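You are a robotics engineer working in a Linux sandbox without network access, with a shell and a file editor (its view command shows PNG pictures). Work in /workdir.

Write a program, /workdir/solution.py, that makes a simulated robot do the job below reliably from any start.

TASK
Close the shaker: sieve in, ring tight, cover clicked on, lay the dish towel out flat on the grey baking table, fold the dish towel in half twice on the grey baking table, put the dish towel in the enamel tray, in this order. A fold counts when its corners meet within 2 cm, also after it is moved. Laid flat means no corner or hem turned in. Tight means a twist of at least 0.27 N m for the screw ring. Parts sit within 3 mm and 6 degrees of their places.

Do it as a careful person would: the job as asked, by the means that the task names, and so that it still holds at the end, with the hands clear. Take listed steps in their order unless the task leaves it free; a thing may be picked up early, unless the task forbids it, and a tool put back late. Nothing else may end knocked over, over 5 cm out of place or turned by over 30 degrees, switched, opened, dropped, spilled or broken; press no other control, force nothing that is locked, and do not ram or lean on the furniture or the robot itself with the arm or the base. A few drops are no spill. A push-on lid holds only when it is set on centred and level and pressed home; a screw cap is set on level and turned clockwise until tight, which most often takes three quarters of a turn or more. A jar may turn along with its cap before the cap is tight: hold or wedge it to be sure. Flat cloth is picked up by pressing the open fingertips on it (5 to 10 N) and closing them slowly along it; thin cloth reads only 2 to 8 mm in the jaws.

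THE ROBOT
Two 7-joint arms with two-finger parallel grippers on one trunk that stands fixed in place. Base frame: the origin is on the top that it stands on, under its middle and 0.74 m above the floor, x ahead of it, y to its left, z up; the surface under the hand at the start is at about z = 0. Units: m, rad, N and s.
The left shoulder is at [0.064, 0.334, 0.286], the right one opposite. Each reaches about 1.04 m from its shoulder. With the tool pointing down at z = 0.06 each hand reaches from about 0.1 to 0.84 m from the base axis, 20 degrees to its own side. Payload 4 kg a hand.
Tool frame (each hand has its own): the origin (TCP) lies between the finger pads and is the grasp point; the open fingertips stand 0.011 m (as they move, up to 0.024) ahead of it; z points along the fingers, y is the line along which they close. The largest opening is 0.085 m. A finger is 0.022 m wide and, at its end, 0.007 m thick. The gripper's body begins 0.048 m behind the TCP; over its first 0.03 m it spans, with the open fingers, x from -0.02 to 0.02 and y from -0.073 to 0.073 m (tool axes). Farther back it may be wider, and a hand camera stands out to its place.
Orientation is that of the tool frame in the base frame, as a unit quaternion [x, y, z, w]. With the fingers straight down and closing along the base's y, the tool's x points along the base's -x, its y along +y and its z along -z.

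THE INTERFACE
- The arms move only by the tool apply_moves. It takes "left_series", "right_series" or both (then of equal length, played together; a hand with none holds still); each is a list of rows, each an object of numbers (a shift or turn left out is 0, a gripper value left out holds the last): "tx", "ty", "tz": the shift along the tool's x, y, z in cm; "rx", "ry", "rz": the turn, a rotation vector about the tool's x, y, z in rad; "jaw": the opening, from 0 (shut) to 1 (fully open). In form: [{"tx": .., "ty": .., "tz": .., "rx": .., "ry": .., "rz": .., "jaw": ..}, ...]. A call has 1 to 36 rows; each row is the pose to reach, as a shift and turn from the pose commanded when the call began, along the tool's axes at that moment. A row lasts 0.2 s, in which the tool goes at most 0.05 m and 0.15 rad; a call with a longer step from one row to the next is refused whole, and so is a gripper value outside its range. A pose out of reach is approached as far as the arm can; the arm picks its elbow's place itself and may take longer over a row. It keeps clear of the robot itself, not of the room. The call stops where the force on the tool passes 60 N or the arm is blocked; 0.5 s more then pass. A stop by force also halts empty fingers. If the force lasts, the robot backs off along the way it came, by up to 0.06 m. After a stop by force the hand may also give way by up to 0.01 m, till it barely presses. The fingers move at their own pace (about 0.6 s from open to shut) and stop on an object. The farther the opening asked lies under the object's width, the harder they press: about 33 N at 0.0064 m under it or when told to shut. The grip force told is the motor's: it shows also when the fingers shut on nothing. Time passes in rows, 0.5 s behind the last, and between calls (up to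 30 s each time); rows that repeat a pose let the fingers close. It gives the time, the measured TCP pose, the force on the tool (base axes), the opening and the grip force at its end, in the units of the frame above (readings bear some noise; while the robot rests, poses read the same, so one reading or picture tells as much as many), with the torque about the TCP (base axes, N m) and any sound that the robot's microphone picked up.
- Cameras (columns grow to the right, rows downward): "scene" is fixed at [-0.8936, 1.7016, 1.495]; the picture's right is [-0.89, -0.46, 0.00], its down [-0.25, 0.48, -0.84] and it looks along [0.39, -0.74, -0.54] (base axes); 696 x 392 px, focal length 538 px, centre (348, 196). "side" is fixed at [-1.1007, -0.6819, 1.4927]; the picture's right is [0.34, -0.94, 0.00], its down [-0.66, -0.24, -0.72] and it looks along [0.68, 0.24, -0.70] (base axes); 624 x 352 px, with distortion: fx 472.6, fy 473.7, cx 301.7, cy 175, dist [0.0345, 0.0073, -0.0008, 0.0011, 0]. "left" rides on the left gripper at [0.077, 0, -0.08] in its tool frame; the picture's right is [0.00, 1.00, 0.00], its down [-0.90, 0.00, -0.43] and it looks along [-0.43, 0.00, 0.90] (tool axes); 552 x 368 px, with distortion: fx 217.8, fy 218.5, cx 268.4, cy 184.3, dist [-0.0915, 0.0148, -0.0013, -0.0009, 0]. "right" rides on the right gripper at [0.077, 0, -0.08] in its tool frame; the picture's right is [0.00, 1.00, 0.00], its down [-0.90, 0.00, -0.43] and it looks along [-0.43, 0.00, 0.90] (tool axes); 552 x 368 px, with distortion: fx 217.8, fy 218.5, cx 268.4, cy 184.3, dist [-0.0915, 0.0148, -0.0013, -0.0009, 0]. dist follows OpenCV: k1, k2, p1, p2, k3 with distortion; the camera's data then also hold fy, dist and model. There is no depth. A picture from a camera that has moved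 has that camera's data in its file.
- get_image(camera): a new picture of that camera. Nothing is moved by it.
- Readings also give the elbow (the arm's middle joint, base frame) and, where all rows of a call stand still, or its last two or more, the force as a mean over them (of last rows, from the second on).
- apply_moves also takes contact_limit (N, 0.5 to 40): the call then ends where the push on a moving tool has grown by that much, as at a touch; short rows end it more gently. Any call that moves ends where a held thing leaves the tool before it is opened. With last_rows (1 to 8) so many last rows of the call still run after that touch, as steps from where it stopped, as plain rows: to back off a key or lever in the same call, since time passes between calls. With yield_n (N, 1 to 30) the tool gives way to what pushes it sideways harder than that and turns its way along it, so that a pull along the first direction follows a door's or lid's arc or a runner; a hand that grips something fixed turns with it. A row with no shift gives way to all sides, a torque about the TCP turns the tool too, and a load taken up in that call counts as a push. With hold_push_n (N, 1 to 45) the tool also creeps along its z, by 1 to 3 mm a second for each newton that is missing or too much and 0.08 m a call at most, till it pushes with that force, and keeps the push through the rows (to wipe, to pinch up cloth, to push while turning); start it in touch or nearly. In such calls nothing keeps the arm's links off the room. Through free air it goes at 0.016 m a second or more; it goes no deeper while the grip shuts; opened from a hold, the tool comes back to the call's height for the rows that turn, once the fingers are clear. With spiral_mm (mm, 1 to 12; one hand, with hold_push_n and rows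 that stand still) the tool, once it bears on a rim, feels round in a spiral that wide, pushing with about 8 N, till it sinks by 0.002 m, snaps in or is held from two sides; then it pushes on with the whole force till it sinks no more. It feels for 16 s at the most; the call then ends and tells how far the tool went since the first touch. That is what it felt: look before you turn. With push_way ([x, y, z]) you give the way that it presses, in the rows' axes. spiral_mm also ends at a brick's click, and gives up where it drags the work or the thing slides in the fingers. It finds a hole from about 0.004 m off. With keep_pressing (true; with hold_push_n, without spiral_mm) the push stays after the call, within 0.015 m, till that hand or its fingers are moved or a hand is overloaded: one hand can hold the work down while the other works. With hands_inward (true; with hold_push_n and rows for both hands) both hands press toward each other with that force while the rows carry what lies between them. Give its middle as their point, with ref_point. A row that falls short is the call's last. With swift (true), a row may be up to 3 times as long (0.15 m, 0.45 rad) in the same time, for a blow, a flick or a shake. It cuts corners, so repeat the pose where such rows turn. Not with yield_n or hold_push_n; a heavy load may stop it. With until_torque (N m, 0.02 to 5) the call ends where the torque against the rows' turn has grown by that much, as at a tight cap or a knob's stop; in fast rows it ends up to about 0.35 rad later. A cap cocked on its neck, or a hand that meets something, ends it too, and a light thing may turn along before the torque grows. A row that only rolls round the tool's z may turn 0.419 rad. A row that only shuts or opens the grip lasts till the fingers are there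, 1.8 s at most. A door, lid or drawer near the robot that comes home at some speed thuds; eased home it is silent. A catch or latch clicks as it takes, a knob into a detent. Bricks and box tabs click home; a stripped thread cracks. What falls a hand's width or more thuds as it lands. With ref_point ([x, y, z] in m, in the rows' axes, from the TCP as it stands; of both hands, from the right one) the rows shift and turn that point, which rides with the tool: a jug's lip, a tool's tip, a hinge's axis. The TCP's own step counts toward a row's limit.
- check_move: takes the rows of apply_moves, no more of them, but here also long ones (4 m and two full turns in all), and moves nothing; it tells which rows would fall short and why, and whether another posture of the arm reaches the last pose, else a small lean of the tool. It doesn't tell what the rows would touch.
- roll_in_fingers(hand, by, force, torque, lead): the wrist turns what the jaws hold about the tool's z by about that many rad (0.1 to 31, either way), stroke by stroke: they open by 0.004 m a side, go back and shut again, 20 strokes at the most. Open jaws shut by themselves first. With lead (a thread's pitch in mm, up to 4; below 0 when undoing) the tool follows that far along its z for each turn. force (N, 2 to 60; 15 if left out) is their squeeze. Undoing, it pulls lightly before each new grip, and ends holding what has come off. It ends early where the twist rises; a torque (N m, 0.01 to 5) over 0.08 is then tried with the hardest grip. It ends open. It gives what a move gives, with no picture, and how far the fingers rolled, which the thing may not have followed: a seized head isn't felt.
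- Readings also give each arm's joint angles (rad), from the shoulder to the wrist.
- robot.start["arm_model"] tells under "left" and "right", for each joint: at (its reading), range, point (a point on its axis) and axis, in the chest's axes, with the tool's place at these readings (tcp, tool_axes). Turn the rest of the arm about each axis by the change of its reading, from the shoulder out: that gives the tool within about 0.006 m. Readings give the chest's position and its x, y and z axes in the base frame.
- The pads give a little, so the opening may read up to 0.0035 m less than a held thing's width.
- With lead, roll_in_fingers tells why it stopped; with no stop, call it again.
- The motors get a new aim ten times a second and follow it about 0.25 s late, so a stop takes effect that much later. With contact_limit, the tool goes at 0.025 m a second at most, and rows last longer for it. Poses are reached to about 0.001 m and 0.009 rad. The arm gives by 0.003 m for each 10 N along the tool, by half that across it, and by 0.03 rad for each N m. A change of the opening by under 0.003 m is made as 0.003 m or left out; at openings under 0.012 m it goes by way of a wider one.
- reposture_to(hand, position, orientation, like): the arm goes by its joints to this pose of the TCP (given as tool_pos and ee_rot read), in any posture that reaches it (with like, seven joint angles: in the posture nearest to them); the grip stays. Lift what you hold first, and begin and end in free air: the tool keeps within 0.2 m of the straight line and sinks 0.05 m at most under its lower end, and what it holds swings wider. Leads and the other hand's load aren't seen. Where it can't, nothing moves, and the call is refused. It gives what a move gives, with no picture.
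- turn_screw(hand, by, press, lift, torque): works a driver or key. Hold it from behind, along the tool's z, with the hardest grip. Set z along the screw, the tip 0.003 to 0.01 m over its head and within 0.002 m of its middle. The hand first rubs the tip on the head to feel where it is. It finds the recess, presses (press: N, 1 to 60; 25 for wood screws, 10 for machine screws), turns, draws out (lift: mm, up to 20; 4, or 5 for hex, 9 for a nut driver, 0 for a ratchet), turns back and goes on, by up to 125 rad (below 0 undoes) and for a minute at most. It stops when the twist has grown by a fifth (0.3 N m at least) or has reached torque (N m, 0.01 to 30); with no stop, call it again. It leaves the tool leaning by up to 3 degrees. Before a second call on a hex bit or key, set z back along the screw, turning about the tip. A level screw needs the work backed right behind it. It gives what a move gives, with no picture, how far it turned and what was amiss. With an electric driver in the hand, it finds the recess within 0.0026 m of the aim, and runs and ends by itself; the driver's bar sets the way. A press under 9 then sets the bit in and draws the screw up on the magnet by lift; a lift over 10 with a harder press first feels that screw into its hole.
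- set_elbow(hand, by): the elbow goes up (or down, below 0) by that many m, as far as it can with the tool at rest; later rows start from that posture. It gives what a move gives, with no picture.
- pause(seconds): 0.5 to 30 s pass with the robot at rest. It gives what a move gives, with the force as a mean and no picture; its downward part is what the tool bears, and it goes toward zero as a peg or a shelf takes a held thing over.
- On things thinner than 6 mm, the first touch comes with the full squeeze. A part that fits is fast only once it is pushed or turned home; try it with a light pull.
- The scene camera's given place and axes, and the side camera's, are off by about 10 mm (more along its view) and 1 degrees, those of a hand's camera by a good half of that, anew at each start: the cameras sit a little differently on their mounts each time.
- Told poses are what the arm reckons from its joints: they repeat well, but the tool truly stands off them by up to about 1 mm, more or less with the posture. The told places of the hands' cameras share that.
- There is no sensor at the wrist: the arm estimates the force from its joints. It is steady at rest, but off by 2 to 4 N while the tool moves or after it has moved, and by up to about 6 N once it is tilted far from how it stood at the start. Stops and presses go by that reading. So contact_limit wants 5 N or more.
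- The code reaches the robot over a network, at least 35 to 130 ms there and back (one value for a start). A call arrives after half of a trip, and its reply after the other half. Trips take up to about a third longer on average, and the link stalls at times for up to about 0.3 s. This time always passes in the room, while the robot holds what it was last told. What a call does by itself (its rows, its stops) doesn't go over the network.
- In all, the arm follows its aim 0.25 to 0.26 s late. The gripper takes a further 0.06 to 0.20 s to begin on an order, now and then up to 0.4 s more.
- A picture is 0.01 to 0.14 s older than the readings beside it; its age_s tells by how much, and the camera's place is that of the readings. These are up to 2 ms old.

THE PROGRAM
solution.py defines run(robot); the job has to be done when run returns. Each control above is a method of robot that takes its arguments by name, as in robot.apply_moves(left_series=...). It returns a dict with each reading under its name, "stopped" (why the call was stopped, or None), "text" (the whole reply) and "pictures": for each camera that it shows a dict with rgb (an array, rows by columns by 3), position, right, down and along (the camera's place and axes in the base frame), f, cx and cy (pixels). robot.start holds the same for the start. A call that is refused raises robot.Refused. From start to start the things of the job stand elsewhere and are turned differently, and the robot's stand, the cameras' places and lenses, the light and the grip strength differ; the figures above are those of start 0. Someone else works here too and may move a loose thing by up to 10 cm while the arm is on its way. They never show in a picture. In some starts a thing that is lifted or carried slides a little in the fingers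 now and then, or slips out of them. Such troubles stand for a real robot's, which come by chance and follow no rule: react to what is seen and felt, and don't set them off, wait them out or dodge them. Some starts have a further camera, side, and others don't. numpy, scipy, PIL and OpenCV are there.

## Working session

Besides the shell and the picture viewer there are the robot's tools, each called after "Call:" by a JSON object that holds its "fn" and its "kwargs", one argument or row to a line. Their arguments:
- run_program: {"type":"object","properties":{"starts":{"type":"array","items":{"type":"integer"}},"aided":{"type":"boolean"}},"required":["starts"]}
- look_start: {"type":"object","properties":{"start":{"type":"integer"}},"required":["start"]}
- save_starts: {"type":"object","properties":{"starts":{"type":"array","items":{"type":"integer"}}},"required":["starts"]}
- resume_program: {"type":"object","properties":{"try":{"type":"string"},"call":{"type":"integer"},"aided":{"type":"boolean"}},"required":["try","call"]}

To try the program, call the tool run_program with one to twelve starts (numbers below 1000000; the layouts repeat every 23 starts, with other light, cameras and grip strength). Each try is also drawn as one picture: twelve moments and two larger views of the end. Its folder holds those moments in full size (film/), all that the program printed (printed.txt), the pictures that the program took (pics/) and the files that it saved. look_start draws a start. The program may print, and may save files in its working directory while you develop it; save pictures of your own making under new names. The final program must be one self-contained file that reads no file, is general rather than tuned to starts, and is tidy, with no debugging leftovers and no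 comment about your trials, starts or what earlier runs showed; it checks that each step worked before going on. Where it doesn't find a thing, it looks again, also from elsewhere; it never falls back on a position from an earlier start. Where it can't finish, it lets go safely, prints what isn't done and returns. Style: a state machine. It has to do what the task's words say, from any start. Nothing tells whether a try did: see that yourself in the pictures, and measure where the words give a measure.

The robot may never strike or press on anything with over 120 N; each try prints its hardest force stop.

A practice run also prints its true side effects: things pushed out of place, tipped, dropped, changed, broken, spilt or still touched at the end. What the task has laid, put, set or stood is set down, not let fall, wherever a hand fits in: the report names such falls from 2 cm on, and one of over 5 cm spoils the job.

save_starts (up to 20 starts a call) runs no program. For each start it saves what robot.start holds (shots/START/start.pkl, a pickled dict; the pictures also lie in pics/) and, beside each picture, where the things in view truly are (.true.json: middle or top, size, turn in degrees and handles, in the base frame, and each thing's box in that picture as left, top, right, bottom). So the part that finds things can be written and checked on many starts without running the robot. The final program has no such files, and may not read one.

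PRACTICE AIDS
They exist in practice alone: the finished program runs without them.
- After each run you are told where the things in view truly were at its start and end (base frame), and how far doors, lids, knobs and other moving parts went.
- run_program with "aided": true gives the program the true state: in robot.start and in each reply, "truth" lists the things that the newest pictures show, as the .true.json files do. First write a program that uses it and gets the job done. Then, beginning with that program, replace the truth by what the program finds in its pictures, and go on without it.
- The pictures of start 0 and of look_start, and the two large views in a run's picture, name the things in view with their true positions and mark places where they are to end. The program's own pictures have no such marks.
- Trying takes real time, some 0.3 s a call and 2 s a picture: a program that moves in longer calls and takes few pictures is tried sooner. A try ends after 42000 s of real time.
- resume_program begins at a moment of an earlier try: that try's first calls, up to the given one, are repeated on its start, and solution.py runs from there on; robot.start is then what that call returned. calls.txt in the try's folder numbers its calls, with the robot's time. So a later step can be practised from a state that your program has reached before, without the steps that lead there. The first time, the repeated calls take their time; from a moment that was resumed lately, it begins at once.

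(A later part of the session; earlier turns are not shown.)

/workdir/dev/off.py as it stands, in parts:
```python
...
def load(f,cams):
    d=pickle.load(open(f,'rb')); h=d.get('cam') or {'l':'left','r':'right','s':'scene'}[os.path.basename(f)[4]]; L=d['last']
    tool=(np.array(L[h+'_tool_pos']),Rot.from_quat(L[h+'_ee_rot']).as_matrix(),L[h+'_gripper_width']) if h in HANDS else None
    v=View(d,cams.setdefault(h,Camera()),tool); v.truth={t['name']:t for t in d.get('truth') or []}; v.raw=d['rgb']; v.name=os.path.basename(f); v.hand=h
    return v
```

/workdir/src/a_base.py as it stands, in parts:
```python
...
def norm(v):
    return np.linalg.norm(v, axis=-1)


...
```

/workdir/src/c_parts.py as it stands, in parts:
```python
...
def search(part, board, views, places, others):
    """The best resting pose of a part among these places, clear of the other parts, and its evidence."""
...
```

View /workdir/v/a.png

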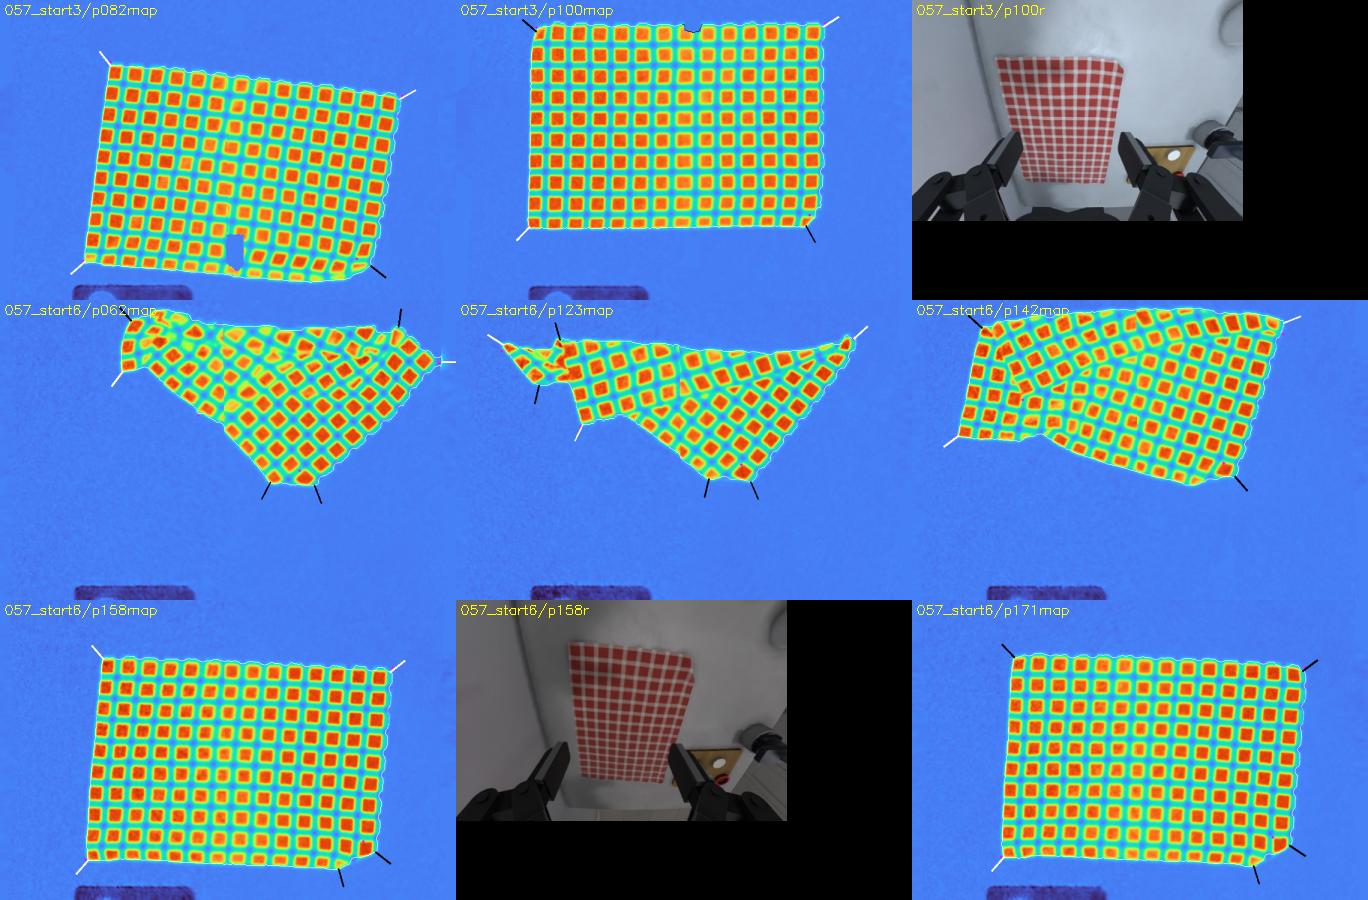

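```bash
cd /workdir && sed -n '/STATE spread call 50/,/STATE inspect call 63/p' runs/057_start3/log.txt | cut -c1-190; sed -n '/STATE smooth call 100/,/STATE inspect call 105/p' runs/057_start3/log.txt | cut -c1-190; sed -n '/STATE untangle call 3 /,/STATE inspect call 17/p' runs/057_start6/log.txt | cut -c1-190; python3 - <<'E'
import pickle,glob,numpy as np
for r in ('057_start3','057_start6'):
    for f in sorted(glob.glob('/workdir/runs/%s/p*map.png'%r)):
        g=f.replace('map.png','r.pkl')
        try: L=pickle.load(open(g,'rb'))['last']
        except: continue
        print(g[-20:],np.round(L['left_joint angles'],2),np.round(L['right_joint angles'],2))
E
```

```text
STATE spread call 50 t 91.8
spread 1.0 {'left': -0.7834281019090819, 'right': -0.51018995772281}
51 apply t=97.2(7) l [0.6006, 0.2557, 0.0869] F[0.3, -1.2, -2.2] w0.0385 g0 r [0.5999, -0.2003, 0.0874] F[0.0, -0.2, 0.6] w0.0374 g0
52 apply t=98.2(1) l [0.6357, 0.2576, 0.087] F[-0.9, -1.6, -1.2] w0.0385 g0 r [0.6794, -0.2002, 0.0879] F[0.2, -1.2, 0.5] w0.0374 g0
53 apply t=99.1(3) l [0.6352, 0.2565, 0.0275] F[0.2, -1.0, -0.4] w0.0385 g0 r [0.6795, -0.2007, 0.0284] F[-0.4, -0.3, 0.9] w0.0374 g0
54 apply t=101.2(13) l [0.6382, 0.2573, 0.0267] F[-1.4, -0.1, 4.6] w0.0011 g45 r [0.6818, -0.198, 0.0263] F[-1.7, -1.7, 6.2] w0.0022 g33
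GAPS shut (609 -303 1) (608 -58 4) (631 254 2) (609 -208 6) 01:245 32:462 03:95 12:312 02:557 13:150 0.35
57 apply t=103.6(16) l [0.5235, 0.2412, 0.2182] F[1.1, 0.2, -2.6] w0.0000 g36 r [0.5239, -0.2177, 0.221] F[0.6, 0.2, 1.6] w0.0022 g33
    | stopped in row 9 (left hand): the held thing left the tool; the commanded pose is now the measured one
FAILED spread stopped in row 9 (left hand): the held thing left the tool; the commanded pose is now the measured one
58 apply t=104.8(7) l [0.5237, 0.2412, 0.2183] F[0.8, 0.8, -2.7] w0.0400 g0 r [0.5241, -0.2176, 0.2207] F[0.3, -0.2, 1.8] w0.0022 g32
59 apply t=109.0(21) l [0.4696, 0.4506, 0.2501] F[-1.6, -3.0, -3.7] w0.0850 g0
60 apply t=110.8(11) r [0.4695, -0.28, 0.0904] F[0.0, -0.6, 1.4] w0.0022 g32
61 apply t=111.7(7) r [0.4703, -0.28, 0.0396] F[-1.3, -0.7, 3.2] w0.0022 g33
62 apply t=113.1(8) r [0.4701, -0.2799, 0.0396] F[-1.0, -0.7, 3.1] w0.0400 g0
63 apply t=114.0(4) r [0.4703, -0.2797, 0.1009] F[0.7, -0.5, -0.5] w0.0400 g0
STATE inspect call 63 t 114.0
STATE smooth call 100 t 170.2
101 apply t=175.6(8) l [0.5993, 0.2169, 0.0759] F[-0.6, -2.1, -1.9] w0.0000 g36 r [0.6006, -0.195, 0.0759] F[0.2, -0.8, 0.8] w0.0000 g36
102 apply t=176.6(1) l [0.6487, 0.2166, 0.075] F[-1.8, -2.6, -3.8] w0.0000 g36 r [0.6492, -0.1962, 0.0756] F[0.2, -0.7, 0.8] w0.0000 g36
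103 apply t=177.4(2) l [0.6471, 0.2163, 0.0309] F[-2.8, -0.8, -3.7] w0.0000 g36 r [0.6499, -0.1967, 0.0308] F[1.1, -0.7, 0.3] w0.0000 g36
104 apply t=179.3(8) l [0.6578, 0.2265, 0.0311] F[-1.0, -2.6, -2.7] w0.0000 g36 r [0.6652, -0.2133, 0.0303] F[0.1, -0.2, 0.5] w0.0000 g36
    | left hand out of reach, approached as far as the arm can: row 3 (row 3: joint 7 at its end (1 is at the shoulder); short by 0.009 m and 0.0 rad)
FAILED smooth a pose was out of reach
105 apply t=180.5(2) l [0.6569, 0.2256, 0.09] F[-2.3, -3.1, -5.7] w0.0400 g0 r [0.6662, -0.2134, 0.0905] F[0.0, -0.5, -0.6] w0.0400 g0
STATE inspect call 105 t 180.5
STATE untangle call 3 t 16.9
5 apply t=20.9(5) r [0.3596, -0.2201, 0.2396] F[1.7, 0.8, -0.6] w0.0851 g0
6 pic p006r
7 apply t=23.5(3) l [0.4688, 0.45, 0.2498] F[0.5, -1.3, 0.9] w0.0851 g0 r [0.2638, -0.2668, 0.1558] F[-0.2, 0.7, -0.3] w0.0851 g0
8 pic p008r
GAPS survey (221 -309 1) (120 -196 1) (20 -173 2) (231 -275 44) 01:151 32:238 03:55 12:102 02:242 13:142 0.15
first right [0.2699, -0.2646, 0.0] [0.2289, -0.3046, 0.0] [-0.1571, -0.9876, -0.0] 1.5662
9 apply t=25.6(3) r [0.2271, -0.2959, 0.0878] F[-0.7, -0.1, 0.3] w0.0377 g0
10 apply t=26.7(4) r [0.2279, -0.297, 0.0281] F[-0.2, 2.1, -0.7] w0.0377 g0
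11 apply t=28.3(11) r [0.2257, -0.2967, 0.027] F[2.2, 0.9, 7.4] w0.0011 g1
GAPS shut (226 -296 1) (120 -196 1) (22 -174 5) (227 -286 2) 01:145 32:233 03:10 12:100 02:237 13:139 0.15
13 apply t=29.3(6) l [0.4703, 0.4497, 0.2506] F[0.1, -0.6, 0.7] w0.0851 g0
14 apply t=35.1(17) r [0.47, 0.2779, 0.6098] F[-0.4, -2.3, 2.0] w0.0000 g33
GAPS hang (217 -310 6) (120 -196 1) (22 -174 4) (227 -286 3) 01:149 32:233 03:26 12:100 02:237 13:139 0.15
16 apply t=40.8(11) l [0.4898, 0.1798, 0.2796] F[-1.3, 0.0, 0.0] w0.0851 g0 r [0.4706, -0.3986, 0.0376] F[0.9, 0.3, 0.5] w0.0000 g33
FAILED untangle the right hand does not hold the towel
17 apply t=42.4(2) l [0.4898, 0.1798, 0.2796] F[-1.3, 0.0, 0.0] w0.0396 g0 r [0.4712, -0.3984, 0.0903] F[1.7, -0.1, -1.6] w0.0400 g0
STATE inspect call 17 t 42.4
057_start3/p008r.pkl [-0.56  0.56  0.1   1.47 -0.52  1.53 -0.78] [ 0.13  0.18 -0.28  2.26  0.06  0.86 -0.07]
057_start3/p028r.pkl [-0.54  0.84  0.01  1.76 -0.62  0.98 -0.56] [ 0.49  0.37  0.24  1.49 -0.1   1.29 -1.82]
057_start3/p050r.pkl [ 0.87  0.45  0.83  1.5  -0.34  1.34 -1.59] [ 0.88  0.44  0.84  1.51 -0.33  1.34 -1.58]
057_start3/p066r.pkl [ 0.54  0.38  0.3   1.49 -0.11  1.29 -1.79] [ 0.68  0.39  0.51  1.5  -0.19  1.3  -1.72]
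057_start3/p082r.pkl [ 0.87  0.44  0.82  1.5  -0.33  1.34 -1.59] [ 1.03  0.55  1.14  1.51 -0.5   1.4  -1.44]
057_start3/p100r.pkl [-0.32  0.62 -1.14  1.46 -2.58 -1.42  0.74] [-0.36  0.67 -1.26  1.46 -2.5  -1.47  0.67]
057_start3/p109r.pkl [-0.38  0.92 -1.64  1.45 -2.22 -1.7   0.44] [-0.35  0.64 -1.2   1.46 -2.54 -1.44  0.71]
057_start3/p119r.pkl [-0.38  0.89 -1.58  1.44 -2.26 -1.66  0.47] [-0.32  0.63 -1.16  1.44 -2.57 -1.44  0.73]
057_start3/p128r.pkl [-0.38  0.9  -1.61  1.46 -2.23 -1.67  0.44] [-0.36  0.67 -1.25  1.46 -2.51 -1.46  0.68]
057_start3/p138r.pkl [-0.37  0.92 -1.64  1.44 -2.21 -1.7   0.43] [-0.35  0.68 -1.25  1.45 -2.51 -1.47  0.67]
057_start3/p148r.pkl [-0.38  0.9  -1.61  1.46 -2.23 -1.67  0.44] [-0.33  0.64 -1.18  1.46 -2.55 -1.44  0.71]
057_start3/p158r.pkl [-0.39  0.9  -1.62  1.46 -2.23 -1.67  0.45] [-0.34  0.67 -1.24  1.45 -2.51 -1.46  0.68]
057_start3/p168r.pkl [-0.38  0.91 -1.61  1.45 -2.23 -1.68  0.44] [-0.32  0.63 -1.17  1.45 -2.56 -1.44  0.72]
057_start3/p178r.pkl [-0.38  0.92 -1.65  1.45 -2.21 -1.7   0.42] [-0.34  0.65 -1.22  1.46 -2.53 -1.44  0.7 ]
057_start6/p008r.pkl [-0.56  0.55  0.12  1.48 -0.52  1.52 -0.78] [ 0.07  0.19 -0.26  2.26  0.06  0.9  -0.07]
057_start6/p026r.pkl [-0.56  0.55  0.1   1.47 -0.51  1.52 -0.78] [0.24 0.18 0.01 2.27 0.   0.92 0.  ]
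057_start6/p046r.pkl [-0.55  0.85 -0.02  1.75 -0.61  0.98 -0.56] [ 0.64  0.39  0.45  1.49 -0.17  1.3  -1.74]
057_start6/p062r.pkl [ 0.88  0.44  0.83  1.5  -0.33  1.34 -1.59] [ 0.9   0.46  0.87  1.5  -0.35  1.35 -1.57]
057_start6/p077r.pkl [ 0.87  0.44  0.81  1.5  -0.32  1.34 -1.6 ] [ 0.88  0.45  0.84  1.5  -0.34  1.35 -1.58]
057_start6/p096r.pkl [-0.22  0.9   0.51  1.76 -0.94  1.23 -0.29] [ 0.87  0.44  0.82  1.51 -0.32  1.33 -1.59]
057_start6/p123r.pkl [ 1.05  0.57  1.21  1.51 -0.54  1.43 -1.4 ] [ 1.1   0.65  1.36  1.51 -0.64  1.49 -1.31]
057_start6/p142r.pkl [-0.02  0.43 -0.54  1.46 -2.92 -1.31  1.04] [-0.07  0.45 -0.62  1.46 -2.88 -1.32  1.01]
057_start6/p158r.pkl [-0.24  0.55 -0.94  1.45 -2.7  -1.38  0.85] [-0.22  0.53 -0.91  1.46 -2.72 -1.36  0.86]
057_start6/p171r.pkl [-0.38  0.91 -1.62  1.46 -2.22 -1.68  0.44] [-0.24  0.53 -0.94  1.46 -2.71 -1.36  0.85]
```

```bash
cd /workdir && cat > /tmp/p.py <<'E'
import re,glob,numpy as np
for f in sorted(glob.glob('runs/0[45]*/log.txt')):
    n=int(f[5:8])
    if n<49: continue
    L=open(f).read().split('\n'); prev=None; last=None
    for i,l in enumerate(L):
        if ' apply ' in l: last=l
        if l.startswith('GAPS') and 'unseen' not in l:
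            c=np.array([[int(v) for v in m] for m in re.findall(r'\((-?\d+) (-?\d+) (-?\d+)\)',l)])
            if l.startswith('GAPS shut') and prev is not None:
                nxt=next((x for x in L[i+1:] if ' apply ' in x and re.search(r', 0\.[1-9]\d*\] F',x) and 'w0.085' not in x),'')
                for h,p,F,w,g in re.findall(r'([lr]) (\[.*?\]) F(\[.*?\]) w([\d.]+) g(\d+)',last):
                    p=np.array(eval(p))*1000; k=np.argmin(np.linalg.norm((c-p)[:,:2],axis=1))
                    w2=re.search(h+r' \[.*?\] F\[.*?\] w([\d.]+)',nxt)
                    print(f[5:15],last.split()[0],h,'hand',p.round().astype(int),'Fz',eval(F)[2],'w',w,'g',g,'| corner',k,'before',prev[k]-p.round().astype(int)*[1,1,0],'after',c[k]-p.round().astype(int)*[1,1,0],'then',w2 and w2.group(1))
            prev=c
E
python3 /tmp/p.py; cat runs/056_start3/log.txt | cut -c1-170 | grep -E "GAPS|CORN"
```

```text
049_start3 13 r hand [ 261 -207   30] Fz 7.9 w 0.0029 g 45 | corner 3 before [-29 -36  26] after [-15 -27  15] then 0.0022
049_start3 22 l hand [411  30  26] Fz 5.6 w 0.0000 g 36 | corner 2 before [ 5 12  1] after [13 25  1] then 0.0032
049_start3 28 l hand [407  18  26] Fz 5.8 w 0.0032 g 17 | corner 2 before [17 37  1] after [-4  2  6] then 0.0032
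049_start3 39 r hand [469 -55  25] Fz 6.2 w 0.0022 g 21 | corner 0 before [ -4 -17   1] after [0 1 1] then 0.0014
049_start3 50 l hand [507 142  25] Fz 6.2 w 0.0014 g 38 | corner 2 before [-7 12  8] after [ 7  3 13] then 0.0014
049_start3 65 l hand [289 282  28] Fz 6.6 w 0.0000 g 6 | corner 2 before [ 9  6 23] after [10 -8  3] then 0.0022
049_start3 65 r hand [526 -85  25] Fz 7.1 w 0.0014 g 38 | corner 3 before [13 -7  6] after [ 1 -3  7] then 0.0014
049_start3 72 l hand [286 269  27] Fz 6.2 w 0.0025 g 8 | corner 2 before [13  5  3] after [ 6 18 10] then 0.0022
049_start3 88 l hand [516 256  25] Fz 7.7 w 0.0022 g 45 | corner 1 before [10 14  1] after [ 5 -1  1] then 0.0022
049_start3 88 r hand [ 589 -201   25] Fz 7.8 w 0.0014 g 29 | corner 0 before [ 15 -12   1] after [3 2 2] then 0.0014
049_start6 13 r hand [ 260 -283   27] Fz 5.4 w 0.0030 g 15 | corner 3 before [-29   8  44] after [-30   3   7] then 0.0022
049_start6 22 l hand [540  92  25] Fz 5.9 w 0.0019 g 21 | corner 2 before [ 4 15  1] after [0 1 1] then 0.0019
049_start6 33 r hand [ 466 -168   25] Fz 6.8 w 0.0022 g 16 | corner 0 before [  2 -19   1] after [-1  0  1] then 0.0022
049_start6 48 l hand [493  82  25] Fz 7.6 w 0.0019 g 39 | corner 1 before [12  4  1] after [ 0 -1  1] then 0.0015
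049_start6 48 r hand [ 261 -286   27] Fz 6.0 w 0.0022 g 42 | corner 0 before [ 16 -17   1] after [13 -2 14] then 0.0019
053_start3 5 l hand [278 228  28] Fz 9.9 w 0.0014 g 15 | corner 1 before [ 3  0 21] after [ 4  2 16] then 0.0014
053_start3 5 r hand [ 255 -222   27] Fz 8.6 w 0.0014 g 16 | corner 0 before [ 12 -14  19] after [ 6 -1 13] then 0.0014
056_start3 6 l hand [669 233  27] Fz 7.1 w 0.0011 g 44 | corner 1 before [2 9 4] after [-2 -2  8] then 0.0011
056_start3 6 r hand [ 657 -233   26] Fz 3.6 w 0.0014 g 44 | corner 0 before [  6 -12  15] after [-2 -3 19] then 0.0014
057_start3 11 r hand [ 264 -206   29] Fz 9.3 w 0.0029 g 12 | corner 3 before [-32 -37  26] after [-16 -24  15] then 0.0029
057_start3 20 l hand [388  37  25] Fz 4.7 w 0.0022 g 18 | corner 2 before [-9  5  1] after [ 1 -3  2] then 0.0014
057_start3 31 r hand [ 467 -164   25] Fz 6.0 w 0.0000 g 35 | corner 0 before [ -2 -16   1] after [1 2 0] then 0.0025
057_start3 37 r hand [ 467 -150   24] Fz 7.5 w 0.0032 g 6 | corner 0 before [  1 -12   0] after [-1  2  1] then 0.0025
057_start3 54 l hand [638 257  27] Fz 4.6 w 0.0011 g 45 | corner 2 before [-8 10  1] after [-7 -3  2] then 0.0000
057_start3 54 r hand [ 682 -198   26] Fz 6.2 w 0.0022 g 33 | corner 3 before [-97  -3   3] after [-73 -10   6] then 0.0022
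057_start3 69 l hand [569 156  25] Fz 5.5 w 0.0022 g 13 | corner 2 before [-5 10  1] after [ 6  1 13] then 0.0022
057_start3 69 r hand [ 426 -286   26] Fz 9.3 w 0.0025 g 44 | corner 3 before [ 30 -18   1] after [ 29 -18   1] then 0.0025
057_start3 86 l hand [616 188  25] Fz 7.4 w 0.0022 g 45 | corner 1 before [10  7  1] after [ 2 -7  1] then 0.0022
057_start3 86 r hand [ 562 -275   25] Fz 6.1 w 0.0022 g 36 | corner 0 before [  9 -16  12] after [ 1  1 14] then 0.0014
057_start6 11 r hand [ 226 -297   27] Fz 7.4 w 0.0011 g 1 | corner 0 before [ -5 -12   1] after [0 1 1] then 0.0000
057_start6 29 r hand [ 255 -296   27] Fz 7.6 w 0.0022 g 27 | corner 3 before [-28  10   3] after [-27   8   5] then None
057_start6 38 l hand [408  40  26] Fz 8.9 w 0.0022 g 24 | corner 2 before [75  2  1] after [58 15  6] then None
057_start6 49 r hand [ 446 -121   25] Fz 6.4 w 0.0022 g 10 | corner 0 before [  7 -15   9] after [-3  1  1] then 0.0019
057_start6 67 r hand [ 636 -349   26] Fz 8.0 w 0.0000 g 33 | corner 0 before [-12  -3   1] after [-8  2  0] then 0.0400
057_start6 82 l hand [618 171  26] Fz 6.8 w 0.0000 g 5 | corner 2 before [-11   8   5] after [ 2 -3  2] then 0.0019
057_start6 90 l hand [630 166  26] Fz 7.8 w 0.0052 g 6 | corner 2 before [-10   2   2] after [ 5  4 38] then 0.0019
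057_start6 99 r hand [464 -92  26] Fz 9.5 w 0.0022 g 14 | corner 0 before [-16  -8   4] after [-1  3  5] then None
057_start6 110 l hand [493 153  25] Fz 6.1 w 0.0030 g 14 | corner 2 before [-2 17 16] after [ 7  4 35] then 0.0022
057_start6 128 l hand [660 195  28] Fz 9.9 w 0.0019 g 41 | corner 2 before [-16 108  25] after [-11 107  16] then 0.0019
057_start6 128 r hand [ 666 -271   28] Fz 9.3 w 0.0033 g 41 | corner 0 before [ -1 -12  19] after [ 0 -1 19] then 0.0019
057_start6 145 l hand [508 295  25] Fz 5.2 w 0.0019 g 20 | corner 2 before [-6 11  4] after [ 1 -2  9] then 0.0019
057_start6 145 r hand [ 442 -154   26] Fz 6.8 w 0.0022 g 28 | corner 3 before [16 14  2] after [11 11  0] then 0.0022
057_start6 162 l hand [625 201  25] Fz 6.2 w 0.0185 g 0 | corner 1 before [11  9  1] after [6 5 1] then 0.0015
057_start6 162 r hand [ 606 -264   25] Fz 10.6 w 0.0181 g 0 | corner 0 before [ 10 -10   1] after [ 5 -3  1] then 0.0022
057_start6 175 l hand [634 200  25] Fz 7.8 w 0.0019 g 14 | corner 1 before [ 4 12  1] after [-2 -1  7] then 0.0015
057_start6 175 r hand [ 607 -264   25] Fz 6.3 w 0.0022 g 17 | corner 0 before [ 10 -11   1] after [2 3 1] then 0.0022
GAPS survey (663 -245 15) (671 242 4) (328 244 6) (378 -230 1) 01:487 32:476 03:285 12:343 02:592 13:555 0.98
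GAPS shut (655 -236 19) (667 231 8) (352 248 7) (395 -217 1) 01:467 32:467 03:261 12:315 02:571 13:524 0.96
GAPS taut (277 -245 383) (275 241 373) (244 243 46) (265 -242 50) 01:486 32:485 03:333 12:328 02:593 13:581 0.11
GAPS foot (410 -243 302) (408 237 290) (307 239 7) (337 -245 15) 01:480 32:484 03:296 12:300 02:574 13:559 0.3
GAPS laid (660 -239 25) (662 235 14) (330 227 6) (365 -257 17) 01:474 32:485 03:295 12:332 02:571 13:574 0.99
GAPS survey (692 -246 12) (671 236 7) (331 226 6) (365 -257 17) 01:482 32:484 03:327 12:340 02:594 13:580 0.99
CORNERS [[0.6888, -0.2459, 0.0], [0.6678, 0.2401, 0.0], [0.3279, 0.2262, 0.0], [0.3539, -0.2626, 0.0]] [0.0026, 0.0028, 0.003, 0.0097]
```

```bash
cd /workdir && python3 - <<'E'
import cv2,numpy as np,glob
fs=['057_start3/p021lshut','057_start3/p032rshut','057_start3/p055lshut','057_start3/p070lshut','057_start3/p087lshut','057_start3/p088rshut','057_start6/p011rshut']
fs=[f for f in sorted(glob.glob('runs/057_start3/p*shut.png'))][1:]+sorted(glob.glob('runs/057_start6/p*shut.png'))[:1]+sorted(glob.glob('runs/057_start6/p*shut.png'))[-2:]
ims=[]
for f in fs:
    im=cv2.imread(f)[150:300,200:340]; im=cv2.resize(im,None,fx=2.4,fy=2.4,interpolation=cv2.INTER_CUBIC); im=cv2.convertScaleAbs(im,alpha=1.6); cv2.putText(im,f[9:-4],(2,12),0,0.45,(0,255,255),1); ims.append(im)
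while len(ims)%4: ims.append(ims[0]*0)
cv2.imwrite('v/a.png',np.vstack([np.hstack(ims[i:i+4]) for i in range(0,len(ims),4)]))
E
```

```text
(no output)
```

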